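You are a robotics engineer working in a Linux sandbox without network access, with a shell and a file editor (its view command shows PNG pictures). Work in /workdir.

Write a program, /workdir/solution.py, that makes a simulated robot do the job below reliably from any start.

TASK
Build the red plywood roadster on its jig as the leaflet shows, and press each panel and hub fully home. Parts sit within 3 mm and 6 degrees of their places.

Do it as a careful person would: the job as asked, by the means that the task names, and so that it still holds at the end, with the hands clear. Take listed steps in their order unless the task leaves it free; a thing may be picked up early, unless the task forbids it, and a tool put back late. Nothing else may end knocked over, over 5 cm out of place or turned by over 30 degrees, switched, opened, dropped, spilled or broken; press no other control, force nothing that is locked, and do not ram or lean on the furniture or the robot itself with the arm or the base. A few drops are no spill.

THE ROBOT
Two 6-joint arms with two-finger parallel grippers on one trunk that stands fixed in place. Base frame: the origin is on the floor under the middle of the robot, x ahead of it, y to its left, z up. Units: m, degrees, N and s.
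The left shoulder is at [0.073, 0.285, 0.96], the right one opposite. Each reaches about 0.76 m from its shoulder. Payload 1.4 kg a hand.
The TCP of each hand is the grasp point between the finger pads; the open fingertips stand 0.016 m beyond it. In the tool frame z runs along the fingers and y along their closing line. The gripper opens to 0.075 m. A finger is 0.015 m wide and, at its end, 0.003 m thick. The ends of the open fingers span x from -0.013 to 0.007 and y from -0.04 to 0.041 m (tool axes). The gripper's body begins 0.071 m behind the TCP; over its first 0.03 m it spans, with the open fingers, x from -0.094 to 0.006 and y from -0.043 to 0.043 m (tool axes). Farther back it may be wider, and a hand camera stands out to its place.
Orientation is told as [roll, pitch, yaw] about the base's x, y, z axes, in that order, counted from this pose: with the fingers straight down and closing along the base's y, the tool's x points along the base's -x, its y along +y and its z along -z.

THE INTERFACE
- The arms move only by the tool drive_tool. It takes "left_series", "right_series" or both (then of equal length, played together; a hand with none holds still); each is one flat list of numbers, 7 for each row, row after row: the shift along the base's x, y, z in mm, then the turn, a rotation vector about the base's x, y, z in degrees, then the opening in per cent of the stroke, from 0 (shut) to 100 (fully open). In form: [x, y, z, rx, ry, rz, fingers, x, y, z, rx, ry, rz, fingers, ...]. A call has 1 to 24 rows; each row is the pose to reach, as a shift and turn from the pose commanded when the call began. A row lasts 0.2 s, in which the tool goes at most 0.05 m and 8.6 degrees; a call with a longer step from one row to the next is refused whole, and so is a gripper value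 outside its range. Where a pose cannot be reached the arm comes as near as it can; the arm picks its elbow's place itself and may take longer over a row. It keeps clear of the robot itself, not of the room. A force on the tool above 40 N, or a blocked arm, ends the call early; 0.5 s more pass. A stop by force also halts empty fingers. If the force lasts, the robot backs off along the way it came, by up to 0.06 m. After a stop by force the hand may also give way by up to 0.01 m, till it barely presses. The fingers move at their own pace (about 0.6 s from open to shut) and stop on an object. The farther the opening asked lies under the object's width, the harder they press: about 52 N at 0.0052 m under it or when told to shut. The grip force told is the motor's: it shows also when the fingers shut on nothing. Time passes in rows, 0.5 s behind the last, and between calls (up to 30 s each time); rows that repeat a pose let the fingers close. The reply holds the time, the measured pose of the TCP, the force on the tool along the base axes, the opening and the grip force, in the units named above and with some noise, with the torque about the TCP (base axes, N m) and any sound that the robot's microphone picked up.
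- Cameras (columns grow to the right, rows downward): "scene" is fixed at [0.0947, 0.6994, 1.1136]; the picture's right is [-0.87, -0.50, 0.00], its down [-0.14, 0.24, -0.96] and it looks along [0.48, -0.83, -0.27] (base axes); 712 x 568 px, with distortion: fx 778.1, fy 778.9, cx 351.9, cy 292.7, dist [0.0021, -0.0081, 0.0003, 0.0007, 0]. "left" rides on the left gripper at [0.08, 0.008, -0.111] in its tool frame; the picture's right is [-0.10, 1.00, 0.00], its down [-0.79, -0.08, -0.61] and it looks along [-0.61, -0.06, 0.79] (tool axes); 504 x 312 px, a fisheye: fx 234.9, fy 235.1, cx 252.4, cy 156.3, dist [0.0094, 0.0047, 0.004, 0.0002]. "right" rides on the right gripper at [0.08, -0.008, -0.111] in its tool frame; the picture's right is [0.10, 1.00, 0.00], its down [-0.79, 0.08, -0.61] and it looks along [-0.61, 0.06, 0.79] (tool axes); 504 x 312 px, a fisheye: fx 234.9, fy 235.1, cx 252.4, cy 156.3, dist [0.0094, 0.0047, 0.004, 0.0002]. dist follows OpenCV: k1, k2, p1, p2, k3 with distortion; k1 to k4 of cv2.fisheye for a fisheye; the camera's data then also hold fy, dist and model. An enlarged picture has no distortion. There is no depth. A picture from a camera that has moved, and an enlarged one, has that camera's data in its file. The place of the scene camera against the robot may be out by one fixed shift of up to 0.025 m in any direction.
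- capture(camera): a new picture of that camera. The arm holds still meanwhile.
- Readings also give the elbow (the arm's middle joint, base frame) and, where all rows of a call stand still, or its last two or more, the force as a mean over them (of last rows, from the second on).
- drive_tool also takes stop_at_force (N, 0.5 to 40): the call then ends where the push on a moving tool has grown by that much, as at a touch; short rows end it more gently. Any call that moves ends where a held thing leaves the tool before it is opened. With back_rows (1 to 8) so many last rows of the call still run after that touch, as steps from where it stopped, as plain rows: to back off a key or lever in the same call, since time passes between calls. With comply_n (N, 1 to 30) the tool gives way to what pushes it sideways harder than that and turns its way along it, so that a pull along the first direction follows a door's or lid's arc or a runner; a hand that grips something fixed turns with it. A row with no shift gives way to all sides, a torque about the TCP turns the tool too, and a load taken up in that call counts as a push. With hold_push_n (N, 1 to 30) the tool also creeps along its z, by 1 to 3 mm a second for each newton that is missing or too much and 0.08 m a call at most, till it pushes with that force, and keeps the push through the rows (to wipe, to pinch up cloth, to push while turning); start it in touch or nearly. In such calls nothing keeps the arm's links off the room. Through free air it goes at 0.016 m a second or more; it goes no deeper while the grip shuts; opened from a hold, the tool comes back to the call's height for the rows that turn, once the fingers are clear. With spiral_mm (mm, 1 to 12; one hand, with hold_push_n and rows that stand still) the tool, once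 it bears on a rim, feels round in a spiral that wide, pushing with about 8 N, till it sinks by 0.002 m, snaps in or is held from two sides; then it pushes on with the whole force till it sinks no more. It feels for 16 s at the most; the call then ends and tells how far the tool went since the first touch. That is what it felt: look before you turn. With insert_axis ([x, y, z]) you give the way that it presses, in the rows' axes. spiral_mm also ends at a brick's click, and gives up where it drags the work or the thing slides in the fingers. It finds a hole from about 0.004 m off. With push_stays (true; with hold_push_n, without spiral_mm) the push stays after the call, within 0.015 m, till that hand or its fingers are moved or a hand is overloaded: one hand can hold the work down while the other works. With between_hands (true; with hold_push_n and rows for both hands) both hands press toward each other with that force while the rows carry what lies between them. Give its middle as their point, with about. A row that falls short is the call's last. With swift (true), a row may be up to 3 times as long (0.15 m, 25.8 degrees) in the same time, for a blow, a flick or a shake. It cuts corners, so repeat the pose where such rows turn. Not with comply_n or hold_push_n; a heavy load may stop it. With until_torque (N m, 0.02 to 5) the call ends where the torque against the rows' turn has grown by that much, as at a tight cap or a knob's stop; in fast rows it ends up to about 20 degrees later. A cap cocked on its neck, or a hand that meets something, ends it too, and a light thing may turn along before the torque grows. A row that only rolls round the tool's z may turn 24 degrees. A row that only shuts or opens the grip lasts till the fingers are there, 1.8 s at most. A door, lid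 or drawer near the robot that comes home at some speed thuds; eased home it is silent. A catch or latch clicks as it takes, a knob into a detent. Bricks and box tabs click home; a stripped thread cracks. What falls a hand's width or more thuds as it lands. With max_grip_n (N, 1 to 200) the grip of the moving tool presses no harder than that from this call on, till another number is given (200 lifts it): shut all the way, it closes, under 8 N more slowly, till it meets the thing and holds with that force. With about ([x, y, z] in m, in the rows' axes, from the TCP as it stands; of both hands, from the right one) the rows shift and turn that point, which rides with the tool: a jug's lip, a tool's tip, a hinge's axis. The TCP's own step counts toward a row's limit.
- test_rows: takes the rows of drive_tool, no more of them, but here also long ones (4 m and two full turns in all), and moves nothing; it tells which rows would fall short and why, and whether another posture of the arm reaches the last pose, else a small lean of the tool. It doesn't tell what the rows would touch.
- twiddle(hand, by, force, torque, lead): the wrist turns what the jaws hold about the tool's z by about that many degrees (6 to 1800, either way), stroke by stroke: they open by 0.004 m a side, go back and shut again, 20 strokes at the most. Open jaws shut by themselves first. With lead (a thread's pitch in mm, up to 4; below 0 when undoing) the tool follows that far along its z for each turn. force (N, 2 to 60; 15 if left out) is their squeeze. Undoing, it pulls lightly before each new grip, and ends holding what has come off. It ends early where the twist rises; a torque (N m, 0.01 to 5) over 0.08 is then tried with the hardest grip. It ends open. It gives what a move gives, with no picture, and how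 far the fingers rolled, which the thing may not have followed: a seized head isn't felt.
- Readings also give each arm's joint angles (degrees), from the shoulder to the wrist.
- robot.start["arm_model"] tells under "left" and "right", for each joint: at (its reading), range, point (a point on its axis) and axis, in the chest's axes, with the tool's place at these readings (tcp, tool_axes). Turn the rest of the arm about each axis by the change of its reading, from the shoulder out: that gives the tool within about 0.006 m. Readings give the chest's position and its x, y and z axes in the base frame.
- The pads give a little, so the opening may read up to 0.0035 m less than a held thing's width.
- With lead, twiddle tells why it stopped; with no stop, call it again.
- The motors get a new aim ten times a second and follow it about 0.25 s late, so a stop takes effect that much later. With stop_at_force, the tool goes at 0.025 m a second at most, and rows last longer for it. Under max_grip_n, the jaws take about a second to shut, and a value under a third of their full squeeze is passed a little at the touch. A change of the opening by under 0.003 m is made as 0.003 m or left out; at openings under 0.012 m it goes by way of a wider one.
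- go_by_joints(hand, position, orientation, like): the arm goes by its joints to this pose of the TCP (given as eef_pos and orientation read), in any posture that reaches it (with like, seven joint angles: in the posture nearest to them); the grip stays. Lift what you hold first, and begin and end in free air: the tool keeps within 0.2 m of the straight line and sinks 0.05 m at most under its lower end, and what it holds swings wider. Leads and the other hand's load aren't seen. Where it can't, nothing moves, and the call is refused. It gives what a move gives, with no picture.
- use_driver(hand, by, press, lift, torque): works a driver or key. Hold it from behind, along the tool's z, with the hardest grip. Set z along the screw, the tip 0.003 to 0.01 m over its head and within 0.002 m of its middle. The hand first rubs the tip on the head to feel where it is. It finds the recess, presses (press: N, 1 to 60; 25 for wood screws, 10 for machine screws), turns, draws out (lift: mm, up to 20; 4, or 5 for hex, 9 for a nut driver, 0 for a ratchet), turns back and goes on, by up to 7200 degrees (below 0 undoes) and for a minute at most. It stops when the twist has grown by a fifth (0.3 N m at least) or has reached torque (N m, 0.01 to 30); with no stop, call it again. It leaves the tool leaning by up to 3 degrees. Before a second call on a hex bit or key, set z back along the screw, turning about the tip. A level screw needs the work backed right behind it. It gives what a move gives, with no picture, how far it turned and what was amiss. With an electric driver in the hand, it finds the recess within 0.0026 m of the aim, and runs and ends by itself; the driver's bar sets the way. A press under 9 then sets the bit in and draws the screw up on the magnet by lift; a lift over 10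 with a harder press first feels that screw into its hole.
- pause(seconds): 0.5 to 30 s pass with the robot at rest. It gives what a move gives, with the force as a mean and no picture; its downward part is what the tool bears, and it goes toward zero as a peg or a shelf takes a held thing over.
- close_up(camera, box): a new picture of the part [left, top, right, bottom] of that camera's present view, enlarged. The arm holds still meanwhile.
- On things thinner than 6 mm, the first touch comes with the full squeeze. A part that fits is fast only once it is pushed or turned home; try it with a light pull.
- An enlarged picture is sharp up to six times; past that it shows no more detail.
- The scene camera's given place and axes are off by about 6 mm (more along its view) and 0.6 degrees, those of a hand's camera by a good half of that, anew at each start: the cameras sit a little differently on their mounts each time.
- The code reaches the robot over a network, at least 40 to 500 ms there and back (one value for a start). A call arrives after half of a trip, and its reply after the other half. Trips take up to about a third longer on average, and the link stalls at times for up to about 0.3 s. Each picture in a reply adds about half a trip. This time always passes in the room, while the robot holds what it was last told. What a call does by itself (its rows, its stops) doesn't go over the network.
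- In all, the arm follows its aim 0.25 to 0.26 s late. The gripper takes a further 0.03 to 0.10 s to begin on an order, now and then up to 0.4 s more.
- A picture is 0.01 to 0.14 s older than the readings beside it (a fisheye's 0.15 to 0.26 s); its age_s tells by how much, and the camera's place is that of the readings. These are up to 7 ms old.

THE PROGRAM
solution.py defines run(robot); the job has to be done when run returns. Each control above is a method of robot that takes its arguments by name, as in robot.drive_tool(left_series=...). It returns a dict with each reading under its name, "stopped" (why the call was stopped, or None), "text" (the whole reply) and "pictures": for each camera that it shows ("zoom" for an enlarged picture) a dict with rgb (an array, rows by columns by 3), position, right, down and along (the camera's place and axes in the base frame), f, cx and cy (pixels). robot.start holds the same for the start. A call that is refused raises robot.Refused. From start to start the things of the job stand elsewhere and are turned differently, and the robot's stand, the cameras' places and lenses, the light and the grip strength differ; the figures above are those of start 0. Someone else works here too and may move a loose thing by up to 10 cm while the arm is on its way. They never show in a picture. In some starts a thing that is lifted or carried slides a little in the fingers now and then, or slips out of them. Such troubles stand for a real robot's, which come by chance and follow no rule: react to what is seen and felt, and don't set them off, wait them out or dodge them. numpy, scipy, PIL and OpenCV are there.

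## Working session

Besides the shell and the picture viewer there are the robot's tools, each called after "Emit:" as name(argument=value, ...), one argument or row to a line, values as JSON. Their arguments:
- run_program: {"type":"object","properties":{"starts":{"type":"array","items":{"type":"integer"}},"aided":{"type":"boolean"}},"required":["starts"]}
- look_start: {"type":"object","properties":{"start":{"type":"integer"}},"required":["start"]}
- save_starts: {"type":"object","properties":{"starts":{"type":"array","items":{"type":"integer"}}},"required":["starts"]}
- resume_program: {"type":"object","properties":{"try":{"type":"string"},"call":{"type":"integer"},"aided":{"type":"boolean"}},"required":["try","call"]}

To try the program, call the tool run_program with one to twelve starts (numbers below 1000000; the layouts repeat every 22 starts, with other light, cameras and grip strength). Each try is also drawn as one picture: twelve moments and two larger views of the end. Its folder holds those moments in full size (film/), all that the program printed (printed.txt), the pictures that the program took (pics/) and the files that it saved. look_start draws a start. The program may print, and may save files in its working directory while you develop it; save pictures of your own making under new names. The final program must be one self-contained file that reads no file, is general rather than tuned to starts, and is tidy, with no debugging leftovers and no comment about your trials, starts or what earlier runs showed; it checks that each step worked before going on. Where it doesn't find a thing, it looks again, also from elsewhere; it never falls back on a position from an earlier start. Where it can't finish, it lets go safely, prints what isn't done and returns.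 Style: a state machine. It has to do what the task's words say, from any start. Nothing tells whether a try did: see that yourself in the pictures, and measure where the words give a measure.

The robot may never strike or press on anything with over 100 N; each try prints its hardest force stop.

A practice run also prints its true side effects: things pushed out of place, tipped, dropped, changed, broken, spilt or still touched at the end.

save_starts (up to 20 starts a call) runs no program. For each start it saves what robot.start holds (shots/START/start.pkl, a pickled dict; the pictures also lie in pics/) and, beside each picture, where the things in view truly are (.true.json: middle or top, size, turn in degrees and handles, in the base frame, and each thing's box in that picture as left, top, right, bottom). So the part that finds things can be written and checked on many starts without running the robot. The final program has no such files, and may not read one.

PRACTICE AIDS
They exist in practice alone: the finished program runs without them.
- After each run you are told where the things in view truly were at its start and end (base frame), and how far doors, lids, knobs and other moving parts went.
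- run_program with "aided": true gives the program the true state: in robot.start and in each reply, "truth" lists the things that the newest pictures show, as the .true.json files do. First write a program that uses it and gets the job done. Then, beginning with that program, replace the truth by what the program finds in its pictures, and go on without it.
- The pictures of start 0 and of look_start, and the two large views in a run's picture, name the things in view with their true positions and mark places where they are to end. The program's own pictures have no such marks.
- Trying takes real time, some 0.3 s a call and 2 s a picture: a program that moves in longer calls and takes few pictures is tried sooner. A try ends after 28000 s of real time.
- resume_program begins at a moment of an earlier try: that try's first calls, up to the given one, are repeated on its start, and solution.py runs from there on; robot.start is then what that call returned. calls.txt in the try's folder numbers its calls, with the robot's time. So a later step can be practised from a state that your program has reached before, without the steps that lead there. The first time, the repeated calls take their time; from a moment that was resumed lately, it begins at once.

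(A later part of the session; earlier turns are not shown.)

```bash
cd /workdir; cat src/90_job.py
```

```text
# --------------------------------------------------------------------------------------------------------------- job

HOVER, LIFT, PATIENCE = 4.0, 45.0, 7
PUSHES, LIGHT_GRIP = (14, 20, 26, 32, 39, 46), 7
LEVEL_TOLERANCE = spread((0.5, 1.5, 0.7), (2.5, 1.0, 2.5))


class Job(Cell):
    """The state machine. Each state is a method that returns the name of the next one."""

    def __init__(self, robot):
        super().__init__(robot)
        self.state, self.places, self.built = "survey", leaflet(), {}
        self.car = self.stubs = self.place = self.part = self.route = self.home = None
        self.setbacks, self.pressers = 0, []

    def run(self):
        while self.state:
            self.step()

    def step(self):
        try:
            self.state = getattr(self, self.state)()
        except (Trouble, ValueError, cv2.error) as trouble:
            print(f"Setback in {self.state}: {trouble}")
            self.setbacks += 1
            endings = {"give_up": "finish", "finish": "report"}
            self.state = endings.get(self.state, "recover" if self.setbacks <= PATIENCE else "give_up")

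    # What is known of the part in hand

    @property
    def arm(self):
        return self.route[0].arm

    @property
    def way(self):
        return self.car.pose[:3, :3] @ self.place.way

    def seat(self, height):
        """The part's pose at a height before its home."""
        return self.car.pose @ shift(-self.place.way * height) @ self.home

    def misfit(self):
        """How the part lies against its home, in the car's axes."""
        return difference(inverse(self.car.pose) @ self.part.pose, self.home)

    def height(self):
        return -self.misfit()[:3] @ self.place.way

    def choose_home(self, pose):
        self.home = min(self.place.poses, key=lambda home: norm(difference(self.car.pose @ home, pose)))

    def engaged(self):
        """Whether the part has found its slots or its stub."""
        misfit = self.misfit()
        return (self.height() < self.place.entry - 1.5 and norm(square_to(self.place.way, misfit[:3])) < 4
                and norm(misfit[3:]) < 20)

    def stages(self):
        """Offsets from home: where the part is let go, where it is lined up, and where it arrives over the car."""
        before = -self.way * (self.place.entry + HOVER)
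        return [-self.way * self.place.loose, before, before + (60 * Z - 6 * self.way if self.place.level else 35 * Z)]

    def source(self, pose, way=-Z, push=None):
        return Site([pose], [0 * way, -20 * way, -LIFT * way], self.obstacles(self.part), push=push)

    def target(self):
        return Site(self.car.pose @ np.array(self.place.poses), self.stages(), self.obstacles(self.part),
                    0 if self.place.kind == "hub" else 3, None if self.place.level else self.way)

    # Looking

    def watch(self, arm, landmarks, points, wide=False):
        """Looks at the part and the landmarks near it from the hand and from aside. Tells whether the part was seen."""
        views = [arm.view()] if wide else []
        views += [self.rig.overseer.view(points), arm.view(points)]
        return [self.follow(views, body) for body in [*landmarks, self.part]][-1]

    def observe(self, wide=False):
        """Looks at the part and the car."""
        arm, part = self.arm, self.part
        self.world.blur(arm.play, 0.8, 0.3)
        self.world.blur(self.car, 0.1, 0.15)
        if part.carrier is arm.tool:
            self.world.shake(part, arm.tool.pose @ shift(PINCH), (0.3, 0.05, 0.3), (0.2, 0.7, 0.2))
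        return self.watch(arm, [self.car], np.vstack([part.probes, apply(self.seat(0), part.shape.probes)]), wide)

    # Handling

    def take(self, hold, way, landmarks, pose, force=200):
        """Brings the open fingers along a way to the part, whose pose a function tells, and shuts them on it."""
        part, arm, grasp = self.part, hold.arm, hold.grasp
        way = square_to((pose() @ grasp.approach)[:3, 1], way)

        def goal(back):
            return shift(-way * back) @ pose() @ grasp.approach

        arm.grip(grasp.opening)
        self.travel(arm, arm.joints_for(goal(LIFT)))
        if not self.watch(arm, landmarks, part.probes, True):
            raise Trouble(f"the {part.name} is not where it was")
        arm.way_out = [-20 * way, (20 - LIFT) * way]
        arm.move(goal(20))
        arm.servo(goal(20), spread((4, max(grasp.opening - grasp.width, 6) / 4, 4), (2, 3, 2), arm.tool.pose))
        arm.move(goal(3), speed=30)
        self.watch(arm, landmarks, widened(apply(goal(0), [PINCH]), 32))
        arm.servo(goal(0), spread((1.3, 1.0, 1.1), (1.5, 2, 1.5), arm.tool.pose))
        arm.grip(0, force)
        note("== width", arm.width, grasp.width, difference(arm.tool.pose, goal(0)))
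        if abs(arm.width + 0.8 - grasp.width) > 3:
            raise Trouble(f"the fingers missed the {part.name}")
        local = inverse(arm.tool.pose) @ part.pose @ grasp.approach @ inverse(grasp.pose)
        local = twist(np.r_[0, 0, 0, np.degrees(np.cross(local[:3, :3] @ grasp.pose[:3, 1], Y))], PINCH) @ local
        local = shift(0, -apply(local, grasp.pose[:3, 3])[1], 0) @ local
        self.world.put(part, arm.tool, arm.tool.pose @ local)
        self.world.shake(part, arm.tool.pose @ shift(PINCH), (1.0, 0.2, 1.0), (0.7, 2, 0.7))

    def line_up(self):
        """Brings the part just before its first gate."""
        place = self.place
        tolerance = spread((0.8, 1.2, 0.8) if place.level else (1, 1, 3), (1.2, 0.9, 0.7 + place.level))
        for _ in range(3):
            if not self.observe():
                raise Trouble(f"the {place.name} is out of sight")
            if self.arm.servo(self.seat(place.entry + HOVER - place.level), tolerance, self.part, 5) == 0:
                break

    def bear(self, poses, force):
        """Takes the part through some poses under a light push."""
        aims = self.arm.bearing(poses, force, self.part, LEVEL_TOLERANCE if self.place.level else None)
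        self.arm.send(aims[1:] + aims[-1:] * 2)

    def advance(self, height, force):
        self.bear(line(self.part.pose, self.seat(height), 15), force * self.way)

    def sweep(self, reach, drag, force):
        """Slides the part over its seat and on by a reach, under a push and against a drag. Tells how short it fell."""
        reach, middle = self.car.pose[:3, :3] @ reach, self.seat(self.height())
        end = shift(reach) @ middle
        poses = line(self.part.pose, middle, 8) if norm(difference(middle, self.part.pose)) > 1 else []
        self.bear([self.part.pose] + poses + line(middle, end, 5), force * self.way + drag * unit(reach))
        return (end - self.part.pose)[:3, 3] @ unit(reach)

    def pass_gate(self, gate, axis):
        level = self.place.level
        if self.height() > gate + 10:
            self.arm.move(self.seat(gate + 4), self.part, 30)
        self.advance(min(self.height(), gate) - 4, 0.01)
        drag = 0.5
        for attempt in range(8):
            self.observe()
            note("  gate", gate, self.misfit().round(1), self.arm.force)
            if self.height() < gate - 2:
                return
            if level and abs(self.misfit()[2]) > 1.4:
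                self.arm.move(self.seat(gate + HOVER - 1), self.part, 30)
                self.line_up()
                self.advance(gate - 4, 0.01)
                continue
            sense = -np.sign(self.misfit()[:3] @ axis)
            short = self.sweep(sense * (1.0 + 0.3 * attempt) * axis, drag, 2 - 0.5 * level)
            note("  swept", sense, drag, self.misfit().round(1), self.arm.force)
            self.advance(self.height() - 2, 2.5 - 0.5 * level)
            drag = np.clip(drag + 0.2 * short, 0, 3)
        raise Trouble(f"the {self.place.name} does not go in")

    def put_down(self, arm):
        """Lays what an arm holds on a free spot of the table."""
        part, obstacles = arm.load[0], self.obstacles()[1:]
        for x, y in itertools.product((340, 400, 460, 520), (300, 400, 200, 480, 100)):
            tool = shift(x, y * arm.side, 0) @ turn(heading((x - SHOULDER[0], arm.side * (y - SHOULDER[1]))) * Z) @ DOWN
            bodies = arm.ghost.at(tool, arm.width) + [Body(part.name, part.shape, part.local, arm.ghost.tool)]
            tool[2, 3] = TABLE_HEIGHT + 2 - min(body.probes[:, 2].min() for body in bodies)
            arm.ghost.at(tool, arm.width)
            if clearance(bodies, obstacles, 25) >= 25 and slack(arm.joints_for(tool)) > 5:
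                self.travel(arm, arm.joints_for(shift(LIFT * Z) @ tool))
                arm.move(tool, speed=30)
                self.world.put(part, self.world.table, part.pose, 5, 10)
                arm.grip(arm.width + 14)
                arm.withdraw(LIFT * Z)
                return
        raise Trouble(f"there is no room to put the {part.name} down")

    # The states

    def survey(self):
        self.look_round()
        if self.missing():
            raise Trouble("not found: " + ", ".join(self.missing()))
        if self.car is None:
            self.car, = self.world.carried(self.found["jig"])
            self.stubs = self.world.add(Body("stubs", None, carrier=self.car))
        return "choose"

    def choose(self):
        """Chooses the next place, the part for it and the way to bring it there. A stray part comes first."""
        place = next((place for place in self.places if place not in self.built), None)
        if place is None:
            return "finish"
        if place is not self.place:
            self.place, self.setbacks = place, 0
        stock = self.world.carried(self.world.table) or [
            part for holder in self.found.values() for part in self.world.carried(holder) if part.name == place.kind]
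        options = []
        for self.part in stock:
            route = best_route(self.rig, self.part, self.source(self.part.pose), self.target())
            options.append((route_cost(route), self.part, route))
        cost, self.part, self.route = min(options, key=lambda option: option[0])
        if self.route is None:
            raise Trouble(f"the {place.name} is out of reach")
        note("==", place.name, round(cost, 1), [hold.arm.name for hold in self.route])
        self.rig.snapped, self.pressers = False, []
        return "pick"

    def pick(self):
        holder = self.part.carrier
        self.rest(self.rig.other(self.arm))
        self.arm.synchronise()
        self.take(self.route[0], -Z, [holder] if holder in self.found.values() else [], lambda: self.part.pose)
        if holder in self.found.values():
            self.world.blur(holder, (5, 5, 0), (0, 0, 2))
        self.arm.way_out = [20 * Z, (LIFT - 20) * Z]
        self.arm.leave()
        return "carry"

    def carry(self):
        """Sees how the part has come to lie in the fingers, and plans the rest of its way from that."""
        arm, part, planned = self.arm, self.part, self.route[0].grasp
        if not self.watch(arm, [], part.probes):
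            raise Trouble(f"the {part.name} is out of sight")
        grasp = Grasp(inverse(part.local), planned.width, (planned.opening - planned.width) / 2, 0, fit=planned.fit)
        note("held off plan by", difference(grasp.pose, planned.pose))
        route = best_route(self.rig, part, None, self.target(), Hold(arm, grasp, None, 0))
        slip = difference(grasp.pose @ shift(PINCH), planned.pose @ shift(PINCH))
        if norm(slip[:3]) < 2.5 and norm(slip[3:]) < 8:
            route = min(route, self.route, key=lambda way: route_cost(way) + 2 * (way is self.route))
        if route is None:
            raise Trouble(f"the {part.name} cannot be brought to its place as it is held")
        note([hold.arm.name for hold in route], route_cost(route))
        self.route = route
        return "offer" if len(route) == 2 else "hand_over"

    def hand_over(self):
        given, taken = self.route[:2]
        giver, part = given.arm, self.part
        self.rest(taken.arm)
        self.travel(giver, giver.joints_for(taken.pose, part))
        self.world.shake(part, giver.tool.pose @ shift(PINCH), (1, 0.05, 1), (0.3, 2, 0.3))
        self.watch(giver, [], part.probes)
        self.take(taken, (part.pose @ taken.grasp.pose)[:3, 2], [], lambda: part.pose)
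        self.route, taken.arm.way_out = self.route[1:], []
        giver.way_out = [-BACK_OFF * giver.tool.pose[:3, 2]]
        giver.grip(given.grasp.opening)
        giver.leave()
        self.rest(giver)
        return "carry"

    def offer(self):
        arm, place, part = self.arm, self.place, self.part
        self.choose_home(self.route[-1].pose)
        self.rest(self.rig.other(arm))
        self.travel(arm, arm.joints_for(shift(self.stages()[-1]) @ self.seat(0), part))
        self.observe(True)
        arm.way_out = [LIFT * Z]
        arm.move(self.seat(place.entry + HOVER + 1), part)
        self.line_up()
        return "insert"

    def insert(self):
        arm, place = self.arm, self.place
        arm.way_out = [-self.way * (place.entry + HOVER), LIFT * Z]
        for gate, axis in place.gates:
            if self.height() > gate - 2:
                self.pass_gate(gate, axis)
        if place.kind == "wheel":
            arm.move(self.seat(2), self.part, 20)
        self.advance(self.height() - 3 if place.level else 0, 1.5 if place.level else 2.5)
        self.observe()
        note("  gate end", self.misfit().round(1), arm.force)
        arm.way_out = [LIFT * Z]
        return "let_go" if place.level else "press"

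    def press(self):
        """Pushes harder and harder, till the part snaps home."""
        arm, push = self.arm, self.car.pose[:3, :3] @ self.place.push
        self.pressers.append(arm)
        for force in PUSHES[:len(self.pressers) + 3]:
            light, hard = (arm.bearing([arm.tool.pose], amount * push)[0] for amount in (2, force))
            if self.rig.snapped or not arm.can_aim(hard):
                break
            try:
                arm.send([*np.linspace(light, hard, 4), hard, hard, hard, *np.linspace(hard, light, 4)[1:], light])
            except Trouble:
                if arm.empty:
                    break
            note("== push", force, self.rig.snapped, self.misfit().round(1), arm.width)
        self.world.loosen(self.car, *LYING, 0.3)
        return "let_go"

    def let_go(self):
        arm, part, place = self.arm, self.part, self.place
        dangling = place.kind == "hub" and self.route[0].grasp.fit
        if dangling:
            self.advance(self.height(), 0.7)
        elif not arm.empty:
            arm.relax()
            self.observe()
        self.world.put(part, self.stubs if place.level else self.car,
                       self.seat(0 if self.rig.snapped else max(self.height(), 1)), 0.1, 0.1)
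        arm.grip(self.route[0].grasp.width + (4 if dangling else 6))
        if dangling:
            arm.send(arm.bearing(line(arm.tool.pose, shift(14 * Z) @ arm.tool.pose, 20), 0.7 * self.way))
        arm.leave()
        return "check"

    def check(self):
        """Sees whether the part is home, has to be pressed again or has got lost."""
        part, place = self.part, self.place
        self.world.loosen(self.car, *LYING, 0.7)
        if not self.rig.snapped:
            self.world.blur(part, (1, 2, 1) if place.level else 1.5, 5 if place.level else 2)
        seen = self.observe(True)
        note("== final", place.name, seen, self.rig.snapped, self.misfit().round(1))
        if not self.rig.snapped and not (seen and self.engaged()):
            return "search"
        if self.rig.snapped or place.kind == "wheel" and self.height() < 3:
            self.built[place], part.pose = part, self.seat(0)
            return "choose"
        if len(self.pressers) > 4:
            print(f"The {place.name} does not snap home.")
            return "give_up"
        return "regrasp"

    def regrasp(self):
        """Takes a part that is in its place but not home anew, with a grasp that is chosen for pushing."""
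        place, hub = self.place, self.place.kind == "hub"
        site = self.source(self.seat(self.height()), self.way if hub else -Z, None if place.kind == "wheel" else self.way)
        choices = HUB_PRESSING if hub else GRASPS[place.kind]
        choices = [grasp for grasp in choices if not hub or (self.seat(0) @ grasp.pose)[:3, 2] @ self.way > 0]
        holds = [hold for arm in self.rig.arms for hold in site.holds(arm, choices, 1)]
        if not holds:
            raise Trouble(f"the {place.name} is out of reach")
        self.route = [min(holds, key=lambda hold: hold.cost + 2 * self.pressers.count(hold.arm))]
        note("== again", self.arm.name, self.route[0].cost)
        self.rest(self.rig.other(self.arm))
        self.take(self.route[0], self.way if hub else -Z, [self.car], lambda: self.seat(self.height()),
                  LIGHT_GRIP if hub else 200)
        if not hub:
            return "insert"
        self.advance(0, 3)
        self.arm.grip(0)
        self.world.put(self.part, self.arm.tool, self.seat(1.5), (0.3, 1.5, 0.3), 2)
        self.observe()
        note("== touched", self.misfit().round(1), difference(self.arm.tool.pose, self.seat(0) @ self.route[0].grasp.pose))
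        return "press"

    def recover(self):
        """Gets the hands clear after a setback, and goes on from where the part is now."""
        part, lost = self.part, False
        for arm in self.rig.arms:
            if arm.load and (arm.empty or self.rig.snapped):
                lost = not self.rig.snapped
                self.world.put(part, self.world.table if lost else self.stubs if self.place.level else self.car,
                               part.pose if lost else self.seat(0))
        for arm in sorted(self.rig.arms, key=lambda arm: len(arm.load)):
            if arm.way_out and not arm.load:
                arm.grip(max(arm.width + 8, arm.opening))
            arm.leave()
        if self.car is None or part is None or self.missing():
            return "survey"
        if part.carrier.name == "tool":
            if self.setbacks not in (3, 6):
                self.world.shake(part, self.arm.tool.pose @ shift(PINCH), (2, 0.1, 2), (1, 5, 1))
                return "carry"
            self.put_down(self.arm)
        if part.carrier in (self.car, self.stubs):
            return "check"
        if "rack" in part.carrier.name and self.setbacks % 2:
            self.mislay(part.carrier)
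            self.part = None
            return "survey"
        return "search"

    def search(self):
        """Finds a part that has slipped, fallen or been moved."""
        part, holder = self.part, self.part.carrier
        guesses = [part.pose]
        if self.home is not None and norm(self.misfit()[:3]) < self.place.entry + 15:
            guesses.append(self.seat(1.5))
        if not self.seek(part, guesses):
            raise Trouble(f"the {part.name} is nowhere to be seen")
        self.choose_home(part.pose)
        if self.engaged():
            self.world.put(part, self.stubs if self.place.level else self.car, part.pose, 1, 2)
            return "regrasp"
        return "choose"

    def give_up(self):
        for arm in self.rig.arms:
            arm.leave()
            if arm.load and not arm.empty:
                self.put_down(arm)
        return "finish"

    def finish(self):
        for arm in self.rig.arms:
            self.rest(arm)
        return "report"

    def report(self):
        undone = [place.name for place in self.places if place not in self.built]
        print("Not done: " + ", ".join(undone) if undone else "The roadster is built.")


def run(robot):
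    Job(robot).run()
```

```bash
cd /workdir; cat src/10_geometry.py src/20_solids.py src/30_models.py
```

```text
"""Builds the red plywood roadster on its jig.

Lengths are in mm, angles in degrees, poses are 4 x 4 matrices in the base frame.

Every part is known as a cut-out of plywood. The hand cameras match these shapes against their pictures, which tells
where a hand truly is, how a part lies in the fingers and whether it has gone home. The arms are steered on that.
"""
import itertools

import cv2
import numpy as np
from scipy.spatial.transform import Rotation

# ---------------------------------------------------------------------------------------------------------- geometry

X, Y, Z = np.eye(3)
ROW_TIME = 0.2


def turn(vector):
    """The pose that turns by a rotation vector."""
    pose = np.eye(4)
    pose[:3, :3] = cv2.Rodrigues(np.radians(np.asarray(vector, float)))[0]
    return pose


def shift(x, y=None, z=None):
    pose = np.eye(4)
    pose[:3, 3] = x if y is None else (x, y, z)
    return pose


def frame(u, v, origin=(0, 0, 0)):
    """The pose whose first two axes are u and v."""
    pose = shift(origin)
    pose[:3, :3] = np.array([u, v, np.cross(u, v)], float).T
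    return pose


def inverse(pose):
    result = np.eye(4)
    result[:3, :3] = pose[:3, :3].T
    result[:3, 3] = -pose[:3, :3].T @ pose[:3, 3]
    return result


def apply(pose, points):
    return np.asarray(points, float) @ pose[:3, :3].T + pose[:3, 3]


def twist(motion, pivot):
    """The pose that turns by motion[3:] about the pivot and shifts it by motion[:3]."""
    return shift(pivot + motion[:3]) @ turn(motion[3:]) @ shift(-pivot)


def difference(to, start):
    """Shift and rotation vector that take one pose to another."""
    rotation = Rotation.from_matrix(to[:3, :3] @ start[:3, :3].T)
    return np.r_[to[:3, 3] - start[:3, 3], rotation.as_rotvec(degrees=True)]


def moved(pose, motion):
    return twist(np.asarray(motion, float), pose[:3, 3]) @ pose


def line(start, goal, speed):
    """The poses on the straight way to a goal, one for each row of a move at a speed."""
    step = difference(goal, start)
    count = int(max(norm(step[:3]), 3 * norm(step[3:])) / (speed * ROW_TIME)) + 2
    return [moved(start, step * (k + 1) / count) for k in range(count)]


def norm(vectors):
    return np.linalg.norm(vectors, axis=-1)


def unit(vectors):
    return vectors / np.maximum(norm(vectors), 1e-12)[..., None]


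def heading(vector):
    return np.degrees(np.arctan2(vector[1], vector[0]))


def spread(shifts, turns, axes=None):
    """Covariance of a motion, from standard deviations along and about the axes of a pose."""
    deviations = np.r_[np.ones(3) * shifts, np.ones(3) * turns]
    basis = np.kron(np.eye(2), np.eye(3) if axes is None else axes[:3, :3])
    return basis @ np.diag(deviations ** 2) @ basis.T


def whitening(covariance):
    """The matrix that measures a motion in standard deviations."""
    return np.linalg.cholesky(np.linalg.inv(covariance)).T


# ------------------------------------------------------------------------------------------------------------ solids

(NOTHING, TABLE, PALE, BURNT, BEECH, RED, BLACK, WHITE, YELLOW, ORANGE, LEATHER, METAL, HAND) = range(13)
COLOURS = np.array([(0, 0, 0), (62, 155, 160), (228, 208, 160), (112, 72, 42), (172, 128, 80), (178, 52, 42),
                    (66, 58, 58), (232, 230, 220), (235, 195, 55), (225, 130, 45), (112, 66, 54), (190, 190, 190),
                    (66, 66, 66)], float)


def arc(u, v, radius, start, end, count):
    angles = np.radians(np.linspace(start, end, count))
    return list(zip(u + radius * np.cos(angles), v + radius * np.sin(angles)))


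def circle(u, v, radius, count=24):
    return arc(u, v, radius, 0, 360, count + 1)[:-1]


def rectangle(u0, u1, v0, v1):
    return [(u0, v0), (u1, v0), (u1, v1), (u0, v1)]


def mirrored(half):
    """An outline from its right half, given from the bottom up."""
    return list(half) + [(-u, v) for u, v in half[::-1] if u]


def wound(points, sense):
    ring = np.array(points, float)
    after = np.roll(ring, -1, axis=0)
    area = np.sum(ring[:, 0] * after[:, 1] - ring[:, 1] * after[:, 0])
    return ring if area * sense > 0 else ring[::-1]


class Slab:
    """A flat cut-out: an outline with holes in the u-v plane of its frame, and prints on both faces."""

    def __init__(self, outline, holes=(), prints=(), thickness=6.0, face=PALE, rim=BURNT, pose=None, sharp=True):
        self.pose = np.eye(4) if pose is None else pose
        self.half, self.face, self.rim, self.sharp = thickness / 2, face, rim, sharp
        self.rings = [wound(outline, 1)] + [wound(hole, -1) for hole in holes]
        self.prints = [(wound(ring, 1), colour) for ring, colour in prints]
        self.starts = np.vstack(self.rings)
        self.runs = np.vstack([np.roll(ring, -1, axis=0) - ring for ring in self.rings])
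        self.normals = unit(self.runs[:, ::-1] * (1, -1))
        self.low = np.r_[self.starts.min(0), -self.half]
        self.high = np.r_[self.starts.max(0), self.half]
        self.scale = min(20.0, 1000 / np.sqrt(np.prod((self.high - self.low)[:2])))
        self.map = self.painted()

    def painted(self):
        width, height = ((self.high - self.low)[:2] * self.scale).astype(int) + 2
        picture = np.zeros((height, width), np.uint8)
        layers = [(self.rings[0], self.face)] + self.prints + [(ring, NOTHING) for ring in self.rings[1:]]
        for ring, colour in layers:
            corners = np.round((ring - self.low[:2]) * self.scale * 16).astype(np.int32)
            cv2.fillPoly(picture, [corners], int(colour), shift=4)
        return picture

    def colour_at(self, points):
        cells = np.round((points - self.low[:2]) * self.scale).astype(int)
        inside = (cells >= 0).all(1) & (cells < self.map.shape[::-1]).all(1)
        colours = np.zeros(len(points), np.uint8)
        colours[inside] = self.map[cells[inside, 1], cells[inside, 0]]
        return colours

    def hit(self, origin, rays, limit):
        """Which rays meet the slab nearer than their limit, with depth, colour and normal there."""
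        rays = np.where(np.abs(rays) < 1e-9, 1e-9, rays)
        first, second = (self.low - origin) / rays, (self.high - origin) / rays
        enter, leave = np.minimum(first, second).max(1), np.maximum(first, second).min(1)
        chosen = np.flatnonzero((enter <= leave) & (leave > 0) & (enter < limit))
        rays = rays[chosen]
        depth, colour, normal = np.full(len(chosen), np.inf), np.zeros(len(chosen), np.uint8), np.zeros_like(rays)
        if len(chosen) and abs(origin[2]) > self.half:
            reach = (np.sign(origin[2]) * self.half - origin[2]) / rays[:, 2]
            colour = self.colour_at(origin[:2] + reach[:, None] * rays[:, :2])
            depth[colour > 0] = reach[colour > 0]
            normal[:, 2] = np.sign(origin[2])
        rest = np.flatnonzero(colour == 0)
        facing = np.flatnonzero(np.sum((origin[:2] - self.starts) * self.normals, 1) > 0)
        if len(rest) and len(facing):
            to, run, ray = self.starts[facing] - origin[:2], self.runs[facing], rays[rest, None]
            cross = ray[..., 0] * run[:, 1] - ray[..., 1] * run[:, 0] + 1e-12
            reach = (to[:, 0] * run[:, 1] - to[:, 1] * run[:, 0]) / cross
            along = (to[:, 0] * ray[..., 1] - to[:, 1] * ray[..., 0]) / cross
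            missed = (along < 0) | (along > 1) | (reach <= 0) | (np.abs(origin[2] + reach * ray[..., 2]) > self.half)
            reach[missed] = np.inf
            depth[rest], colour[rest] = reach.min(1), self.rim
            normal[rest] = np.c_[self.normals[facing[reach.argmin(1)]], np.zeros(len(rest))]
        nearer = depth < limit[chosen]
        return chosen[nearer], depth[nearer], colour[nearer], normal[nearer]

    def lines(self):
        """The edges that can show in a picture, as pairs of points in the frame of the body."""
        pairs = []
        for ring in self.rings + [ring for ring, _ in self.prints]:
            for w in (-self.half, self.half):
                corners = np.c_[ring, np.full(len(ring), w)]
                pairs += zip(corners, np.roll(corners, -1, axis=0))
        for ring in self.rings:
            runs = unit(np.roll(ring, -1, axis=0) - ring)
            for corner in ring[np.sum(runs * np.roll(runs, 1, axis=0), 1) < 0.87]:
                pairs.append((np.r_[corner, -self.half], np.r_[corner, self.half]))
        return apply(self.pose, pairs)

    def distance(self, points, within):
        """How far the nearest of some points, in the frame of the body, lies outside the slab, up to a limit."""
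        points = apply(inverse(self.pose), points)
        points = points[np.maximum(self.low - points, points - self.high).max(1) < max(within, 0)]
        if not len(points):
            return within
        to = points[:, None, :2] - self.starts
        share = np.clip(np.sum(to * self.runs, 2) / np.sum(self.runs ** 2, 1), 0, 1)
        across = norm(to - share[..., None] * self.runs).min(1)
        across[self.colour_at(points[:, :2]) > 0] *= -1
        above = np.abs(points[:, 2]) - self.half
        outside = np.hypot(np.maximum(across, 0), np.maximum(above, 0))
        return min(within, (outside + np.minimum(np.maximum(across, above), 0)).min())


class Taper:
    """A solid between two level rectangles, each given as x0, x1, y0, y1, z."""

    def __init__(self, first, second, colour, sharp=False):
        self.pose, self.face, self.sharp = np.eye(4), colour, sharp
        self.corners = np.array([[(u, v, level[4]) for u, v in rectangle(*level[:4])] for level in (first, second)])
        lower, upper = self.corners
        faces = [lower, upper] + [np.array([lower[k - 1], lower[k], upper[k], upper[k - 1]]) for k in range(4)]
        normals = unit(np.array([np.cross(face[2] - face[0], face[3] - face[1]) for face in faces], float))
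        middles = np.mean(faces, 1)
        self.normals = normals * np.sign(np.sum(normals * (middles - middles.mean(0)), 1))[:, None]
        self.heights = np.sum(self.normals * middles, 1)

    def hit(self, origin, rays, limit):
        rate = rays @ self.normals.T + 1e-12
        reach = (self.heights - self.normals @ origin) / rate
        enter = np.where(rate < 0, reach, -np.inf)
        depth = enter.max(1)
        chosen = np.flatnonzero((depth <= np.where(rate > 0, reach, np.inf).min(1)) & (depth > 0) & (depth < limit))
        return chosen, depth[chosen], self.face, self.normals[enter[chosen].argmax(1)]

    def lines(self):
        lower, upper = self.corners
        return np.array([(ring[k - 1], ring[k]) for ring in (lower, upper) for k in range(4)] + list(zip(lower, upper)))

    def distance(self, points, within):
        return min(within, (points @ self.normals.T - self.heights).max(1).min())


def block(x0, x1, y0, y1, z0, z1, colour):
    return Taper((x0, x1, y0, y1, z0), (x0, x1, y0, y1, z1), colour)


class Shape:
    """Slabs joined rigidly, with points along their edges."""

    def __init__(self, *slabs):
        self.slabs = slabs
        points, tangents, sharp, probes = [], [], [], []
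        for slab in slabs:
            for start, end in slab.lines():
                probes.append(np.linspace(start, end, 2 + int(norm(end - start) / 4)))
                count = max(1, int(norm(end - start) / (1.0 if slab.sharp else 3.0)))
                points.append(start + (np.arange(count)[:, None] + 0.5) / count * (end - start))
                tangents += [unit(end - start)] * count
                sharp += [slab.sharp] * count
        order = np.random.default_rng(0).permutation(len(sharp))
        self.points, self.tangents = np.vstack(points)[order], np.array(tangents)[order]
        self.sharp, probes = np.array(sharp)[order], np.vstack(probes)
        self.probes = probes[np.unique(probes // 2, axis=0, return_index=True)[1]]
        self.middle = (self.points.min(0) + self.points.max(0)) / 2
        self.radius, self.extent = norm(self.points - self.middle).max() + 1, self.points.max(0) - self.middle


class Body:
    """A shape at a pose, which is counted from its carrier if it has one."""

    def __init__(self, name, shape, local=None, carrier=None):
        self.name, self.shape, self.carrier = name, shape, carrier
        self.local = self.usual = np.eye(4) if local is None else local

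    @property
    def pose(self):
        return self.local if self.carrier is None else self.carrier.pose @ self.local

    @pose.setter
    def pose(self, pose):
        self.local = pose if self.carrier is None else inverse(self.carrier.pose) @ pose

    @property
    def middle(self):
        return apply(self.pose, self.shape.middle)

    def attach(self, carrier):
        pose = self.pose
        self.carrier = carrier
        self.pose = pose

    def effect(self, pivot):
        """How an error along and about the body's own axes moves it, as a motion about the pivot."""
        axes, lever = self.pose[:3, :3], pivot - self.pose[:3, 3]
        return np.block([[axes, np.radians(np.cross(axes.T, lever).T)], [0 * axes, axes]])

    def correct(self, error):
        self.local = self.local @ shift(error[:3]) @ turn(error[3:])

    @property
    def probes(self):
        return apply(self.pose, self.shape.probes)

    def distance(self, points, within):
        """How far the nearest of the points lies outside the body, up to a limit."""
        local = apply(inverse(self.pose), points)
        local = local[(np.abs(local - self.shape.middle) < self.shape.extent + within).all(1)]
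        return min(slab.distance(local, within) for slab in self.shape.slabs) if len(local) else within


def clearance(bodies, others, within=10.0):
    """The least gap between two groups of bodies, up to a limit."""
    for other in others:
        near = [body for body in bodies
                if norm(body.middle - other.middle) < body.shape.radius + other.shape.radius + within]
        if near and within > 0:
            within = other.distance(np.vstack([body.probes for body in near]), within)
            within = min(body.distance(other.probes, within) for body in near) if other.name != "table" else within
    return within


def cast(bodies, origin, rays):
    """Depth, material, normal and body number of the first thing on each ray."""
    depth, colour = np.full(len(rays), np.inf), np.zeros(len(rays), np.uint8)
    normal, owner = np.zeros_like(rays), np.full(len(rays), -1)
    for number, body in enumerate(bodies):
        to = body.middle - origin
        near = np.flatnonzero(norm(np.cross(rays, to)) < body.shape.radius)
        for slab in body.shape.slabs if len(near) else ():
            pose = body.pose @ slab.pose
            hit, reach, material, facing = slab.hit(apply(inverse(pose), origin), rays[near] @ pose[:3, :3],
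                                                    depth[near])
            hit = near[hit]
            depth[hit], colour[hit], normal[hit], owner[hit] = reach, material, facing @ pose[:3, :3].T, number
    return depth, colour, normal, owner


def shaded(colour, normal):
    return COLOURS[colour] * (0.66 + 0.34 * normal[:, 2:])


# ------------------------------------------------------------------------------------------- the kit and the workplace
# The car's frame has x from nose to tail and its origin in the middle of the floor's top face. A part's own frame is
# parallel to it when the part is in place.

TABLE_HEIGHT, FLOOR_HEIGHT, POCKET_HEIGHT, STAND_HEIGHT = 740.0, 26.0, 7.0, 14.0
LEAFLET_X = 730.0
ACROSS, ALONG = frame(Y, Z), frame(X, Z)
AXLES, TRACK, AXLE_HEIGHT, STUB_END = (-70, 70), 33, 8, 59.5
RADIATOR_X, FRONT_WALL_X, WINDSCREEN_X, REAR_WALL_X, TAILBOARD_X = STATIONS = (-103, -36, -14, 46, 103)


def slot(u, edge, bottom, edge_beyond=None):
    """The corners of a chamfered slot that opens at an edge, counter-clockwise round the panel."""
    sign = np.sign(edge - bottom)
    beyond = edge if edge_beyond is None else edge_beyond
    return [(u + sign * 4.8, edge), (u + sign * 3.2, edge - sign * 1.6), (u + sign * 3.2, bottom),
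            (u - sign * 3.2, bottom), (u - sign * 3.2, beyond - sign * 1.6), (u - sign * 4.8, beyond)]


def lengthwise(half):
    """An outline that is symmetric about u, from (half width, u) pairs."""
    return [(u, v) for v, u in mirrored(half)]


def mortise(u, half_width):
    return rectangle(u - 3.27, u + 3.27, -half_width - 0.27, half_width + 0.27)


def chassis_shape():
    floor = arc(109, 31, 5, 0, 90, 4) + arc(-109, 31, 5, 90, 180, 4)
    axle = mirrored([(44, 0), (44, 3), (57.9, 3), (STUB_END, 4.6), (STUB_END, 11.4), (57.9, 13), (44, 13), (44, 20)]
                    + slot(TRACK, 20, 11))
    bumper = lengthwise([(38, -114), (42.5, -113), (42.5, -118.4), (14, -125.2)])
    return Shape(Slab(floor + [(-u, -v) for u, v in floor], [mortise(x, 8) for x in STATIONS], pose=shift(0, 0, -3)),
                 *[Slab(axle, pose=shift(x, 0, 0) @ ACROSS) for x in AXLES],
                 Slab(bumper, face=BLACK, pose=shift(0, 0, -3)),
                 block(10.3, 31.6, -26.6, 26.6, 0, 12, LEATHER), block(31.6, 37.8, -26.6, 26.6, 0, 27.2, LEATHER))


def jig_shape():
    stops = [(-132.8, -125, -14, 14), (116, 124, -14, 14), (-21.8, 21.8, 36.8, 42), (-21.8, 21.8, -42, -36.8)]
    return Shape(block(-108, 108, -30, 30, 0, FLOOR_HEIGHT - 6, BEECH), block(-134, 146, -20, 20, 0, 5, BEECH),
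                 *[block(*stop, 0, FLOOR_HEIGHT - 2, BEECH) for stop in stops])


def side_shape():
    door = [(15.2 + 17.2 * u, 36 - 8.3 * v) for u, v in arc(0, 0, 1, 0, 180, 9)]
    outline = ([(-113, 0)] + slot(AXLES[0], 0, 11) + slot(AXLES[1], 0, 11)
               + [(119, 0), (125.5, 10), (126.8, 19), (123.5, 28.4), (119.8, 32.2), (112.2, 36)]
               + slot(TAILBOARD_X, 36, 22) + slot(REAR_WALL_X, 36, 22) + door + [(-4, 40)] + slot(WINDSCREEN_X, 40, 22)
               + [(-21.6, 40), (-24.6, 36)] + slot(FRONT_WALL_X, 36, 22) + slot(RADIATOR_X, 36, 22) + [(-113, 36)])
    return Shape(Slab(outline, prints=[(circle(14, 17, 7.5), WHITE)], face=RED, pose=ALONG))


FEET = [(6.4, -5), (8, -3.4), (8, 0)] + slot(TRACK, 0, 22, 8) + [(43, 8), (43, 34)]


def cross_shape(tab, holes=(), prints=(), face=PALE):
    outline = mirrored(FEET + [(40, 37), (30, 38), (27, 44), (tab, 44), (tab, 50.4), (tab - 1.6, 52)])
    return Shape(Slab(outline, holes, prints, face=face, pose=ACROSS))


def lamps(radius, colour):
    return [(circle(u, 30, radius, 16), colour) for u in (-TRACK, TRACK)]


def windscreen_shape():
    outline = mirrored(FEET + [(39, 39), (33.2, 74.5), (31, 79), (26.7, 82), (0, 84)])
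    return Shape(Slab(outline, [mirrored([(28, 52), (25, 74), (0, 76)])], pose=ACROSS))


def wheel_shape():
    ring = [(circle(0, 0, 24.65, 48), WHITE), (circle(0, 0, 23.5, 48), BLACK)]
    return Shape(Slab(circle(0, 0, 28, 48), [circle(0, 0, 6.2)], ring, face=BLACK, pose=ALONG))


SHAPES = {
    "chassis": chassis_shape(),
    "side": side_shape(),
    "wall": cross_shape(15, holes=[circle(0, 22, 8)]),
    "radiator": cross_shape(10, face=BLACK, prints=lamps(5.3, YELLOW) + [
        (rectangle(u - 0.85, u + 0.85, 6, 38), METAL) for u in range(-18, 19, 6)]),
    "tailboard": cross_shape(6, face=RED, prints=lamps(4, ORANGE) + [(rectangle(-16, 16, 14, 26), WHITE)]),
    "windscreen": windscreen_shape(),
    "engine cover": Shape(Slab(lengthwise([(22.3, -44.5), (24.3, -42.5), (28, -10.5), (28, 42.5), (26, 44.5)]),
                               [mortise(-33.5, 10), mortise(33.5, 15)], [(rectangle(-27.5, 27.5, -5, 5), WHITE)],
                               face=RED)),
    "rear deck": Shape(Slab(lengthwise([(26, -40), (28, -38), (28, 16), (18, 38), (0, 40)]),
                            [mortise(-30, 15), mortise(27, 6)],
                            [(circle(-2, 0, 17, 32), BLACK), (circle(-2, 0, 9), RED)], face=RED)),
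    "wheel": wheel_shape(),
    "hub": Shape(Slab(circle(0, 0, 13, 32), [rectangle(-3.2, 3.2, -5.2, 5.2)], pose=ALONG)),
    "side rack": Shape(block(-35, 35, -130, 130, 0, 18, BEECH)),
    "panel rack": Shape(block(-52, 52, -105, 105, 0, 17.7, BEECH)),
    "wheel rack": Shape(block(-56, 56, -110, 110, 0, 15.7, BEECH)),
    "cover stand": Shape(block(-32, 32, -19, 19, 0, STAND_HEIGHT, BEECH)),
    "deck stand": Shape(block(-32, 32, -19, 19, 0, STAND_HEIGHT, BEECH)),
    "jig": jig_shape(),
    "table": Shape(block(150, 1100, -800, 800, TABLE_HEIGHT - 30, TABLE_HEIGHT, TABLE)),
}


def pocket(kind, x, y, z, yaw=0):
    return kind, shift(x, y, POCKET_HEIGHT + z) @ turn(yaw * Z)


POCKETS = {
    "jig": [("chassis", shift(0, 0, FLOOR_HEIGHT))],
    "cover stand": [("engine cover", shift(0, 0, STAND_HEIGHT + 3))],
    "deck stand": [("rear deck", shift(0, 0, STAND_HEIGHT + 3))],
    "side rack": [pocket("side", x, 7, 0, -90) for x in (-21, 21)],
    "panel rack": [pocket("radiator", -38, 50, 5), pocket("tailboard", -38, -50, 5), pocket("wall", 0, 50, 5),
                   pocket("wall", 0, -50, 5), pocket("windscreen", 39, 0, 5)],
    "wheel rack": [pocket("wheel", x, y, 28, 90) for x in (0, 42) for y in (-45, 45)]
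                  + [pocket("hub", -42, y, 13, 90) for y in (-90, -30, 30, 90)],
}
LYING, STANDING = ((0.5, 0.5, 0.05), (0.1, 0.1, 0.5)), (0.4, 0.8)


def finger_shape(sign):
    levels = [(-4, 5.5, 0, 1.7, 16), (-7, 7, 0, 1.75, 14.5), (-28, 8.1, 0, 6.4, -13.9), (-37, 8.3, 0.8, 10.5, -24),
              (-57, 8.6, 1.7, 15.4, -36), (-94, 9, 3, 22.7, -54), (-94, 9, 3, 22.7, -62)]
    back = [(-11, -9, 1.9, 2.3, 10), (-48, -37, 3.5, 9, -24), (-90, -80, 4, 16, -45)]
    pieces = []
    for rectangles, sharp in ((levels, True), (back, False)):
        rectangles = [(x0, x1, sign * y0, sign * y1, z) for x0, x1, y0, y1, z in rectangles]
        pieces += [Taper(first, second, HAND, sharp) for first, second in zip(rectangles, rectangles[1:])]
    return Shape(*pieces)


SHAPES.update({
    "finger": finger_shape(1),
    "thumb": finger_shape(-1),
    "palm": Shape(block(-94, 9, -44, 44, -101, -61, HAND), block(-74, -14, -30, 30, -200, -101, HAND)),
    "forearm": Shape(block(-40, 275, -42, 42, 15, 100, HAND)),
    "wrist": Shape(block(-35, 110, -45, 45, -40, 75, HAND)),
    "mount": Shape(block(-14, 80, -8, 8, -126, -114, HAND),
                   Slab(rectangle(-11.5, 11.5, -11.5, 11.5), thickness=23, face=HAND, rim=HAND, sharp=False,
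                        pose=shift(87, 0, -120) @ turn(-37.6 * Y))),
})
```

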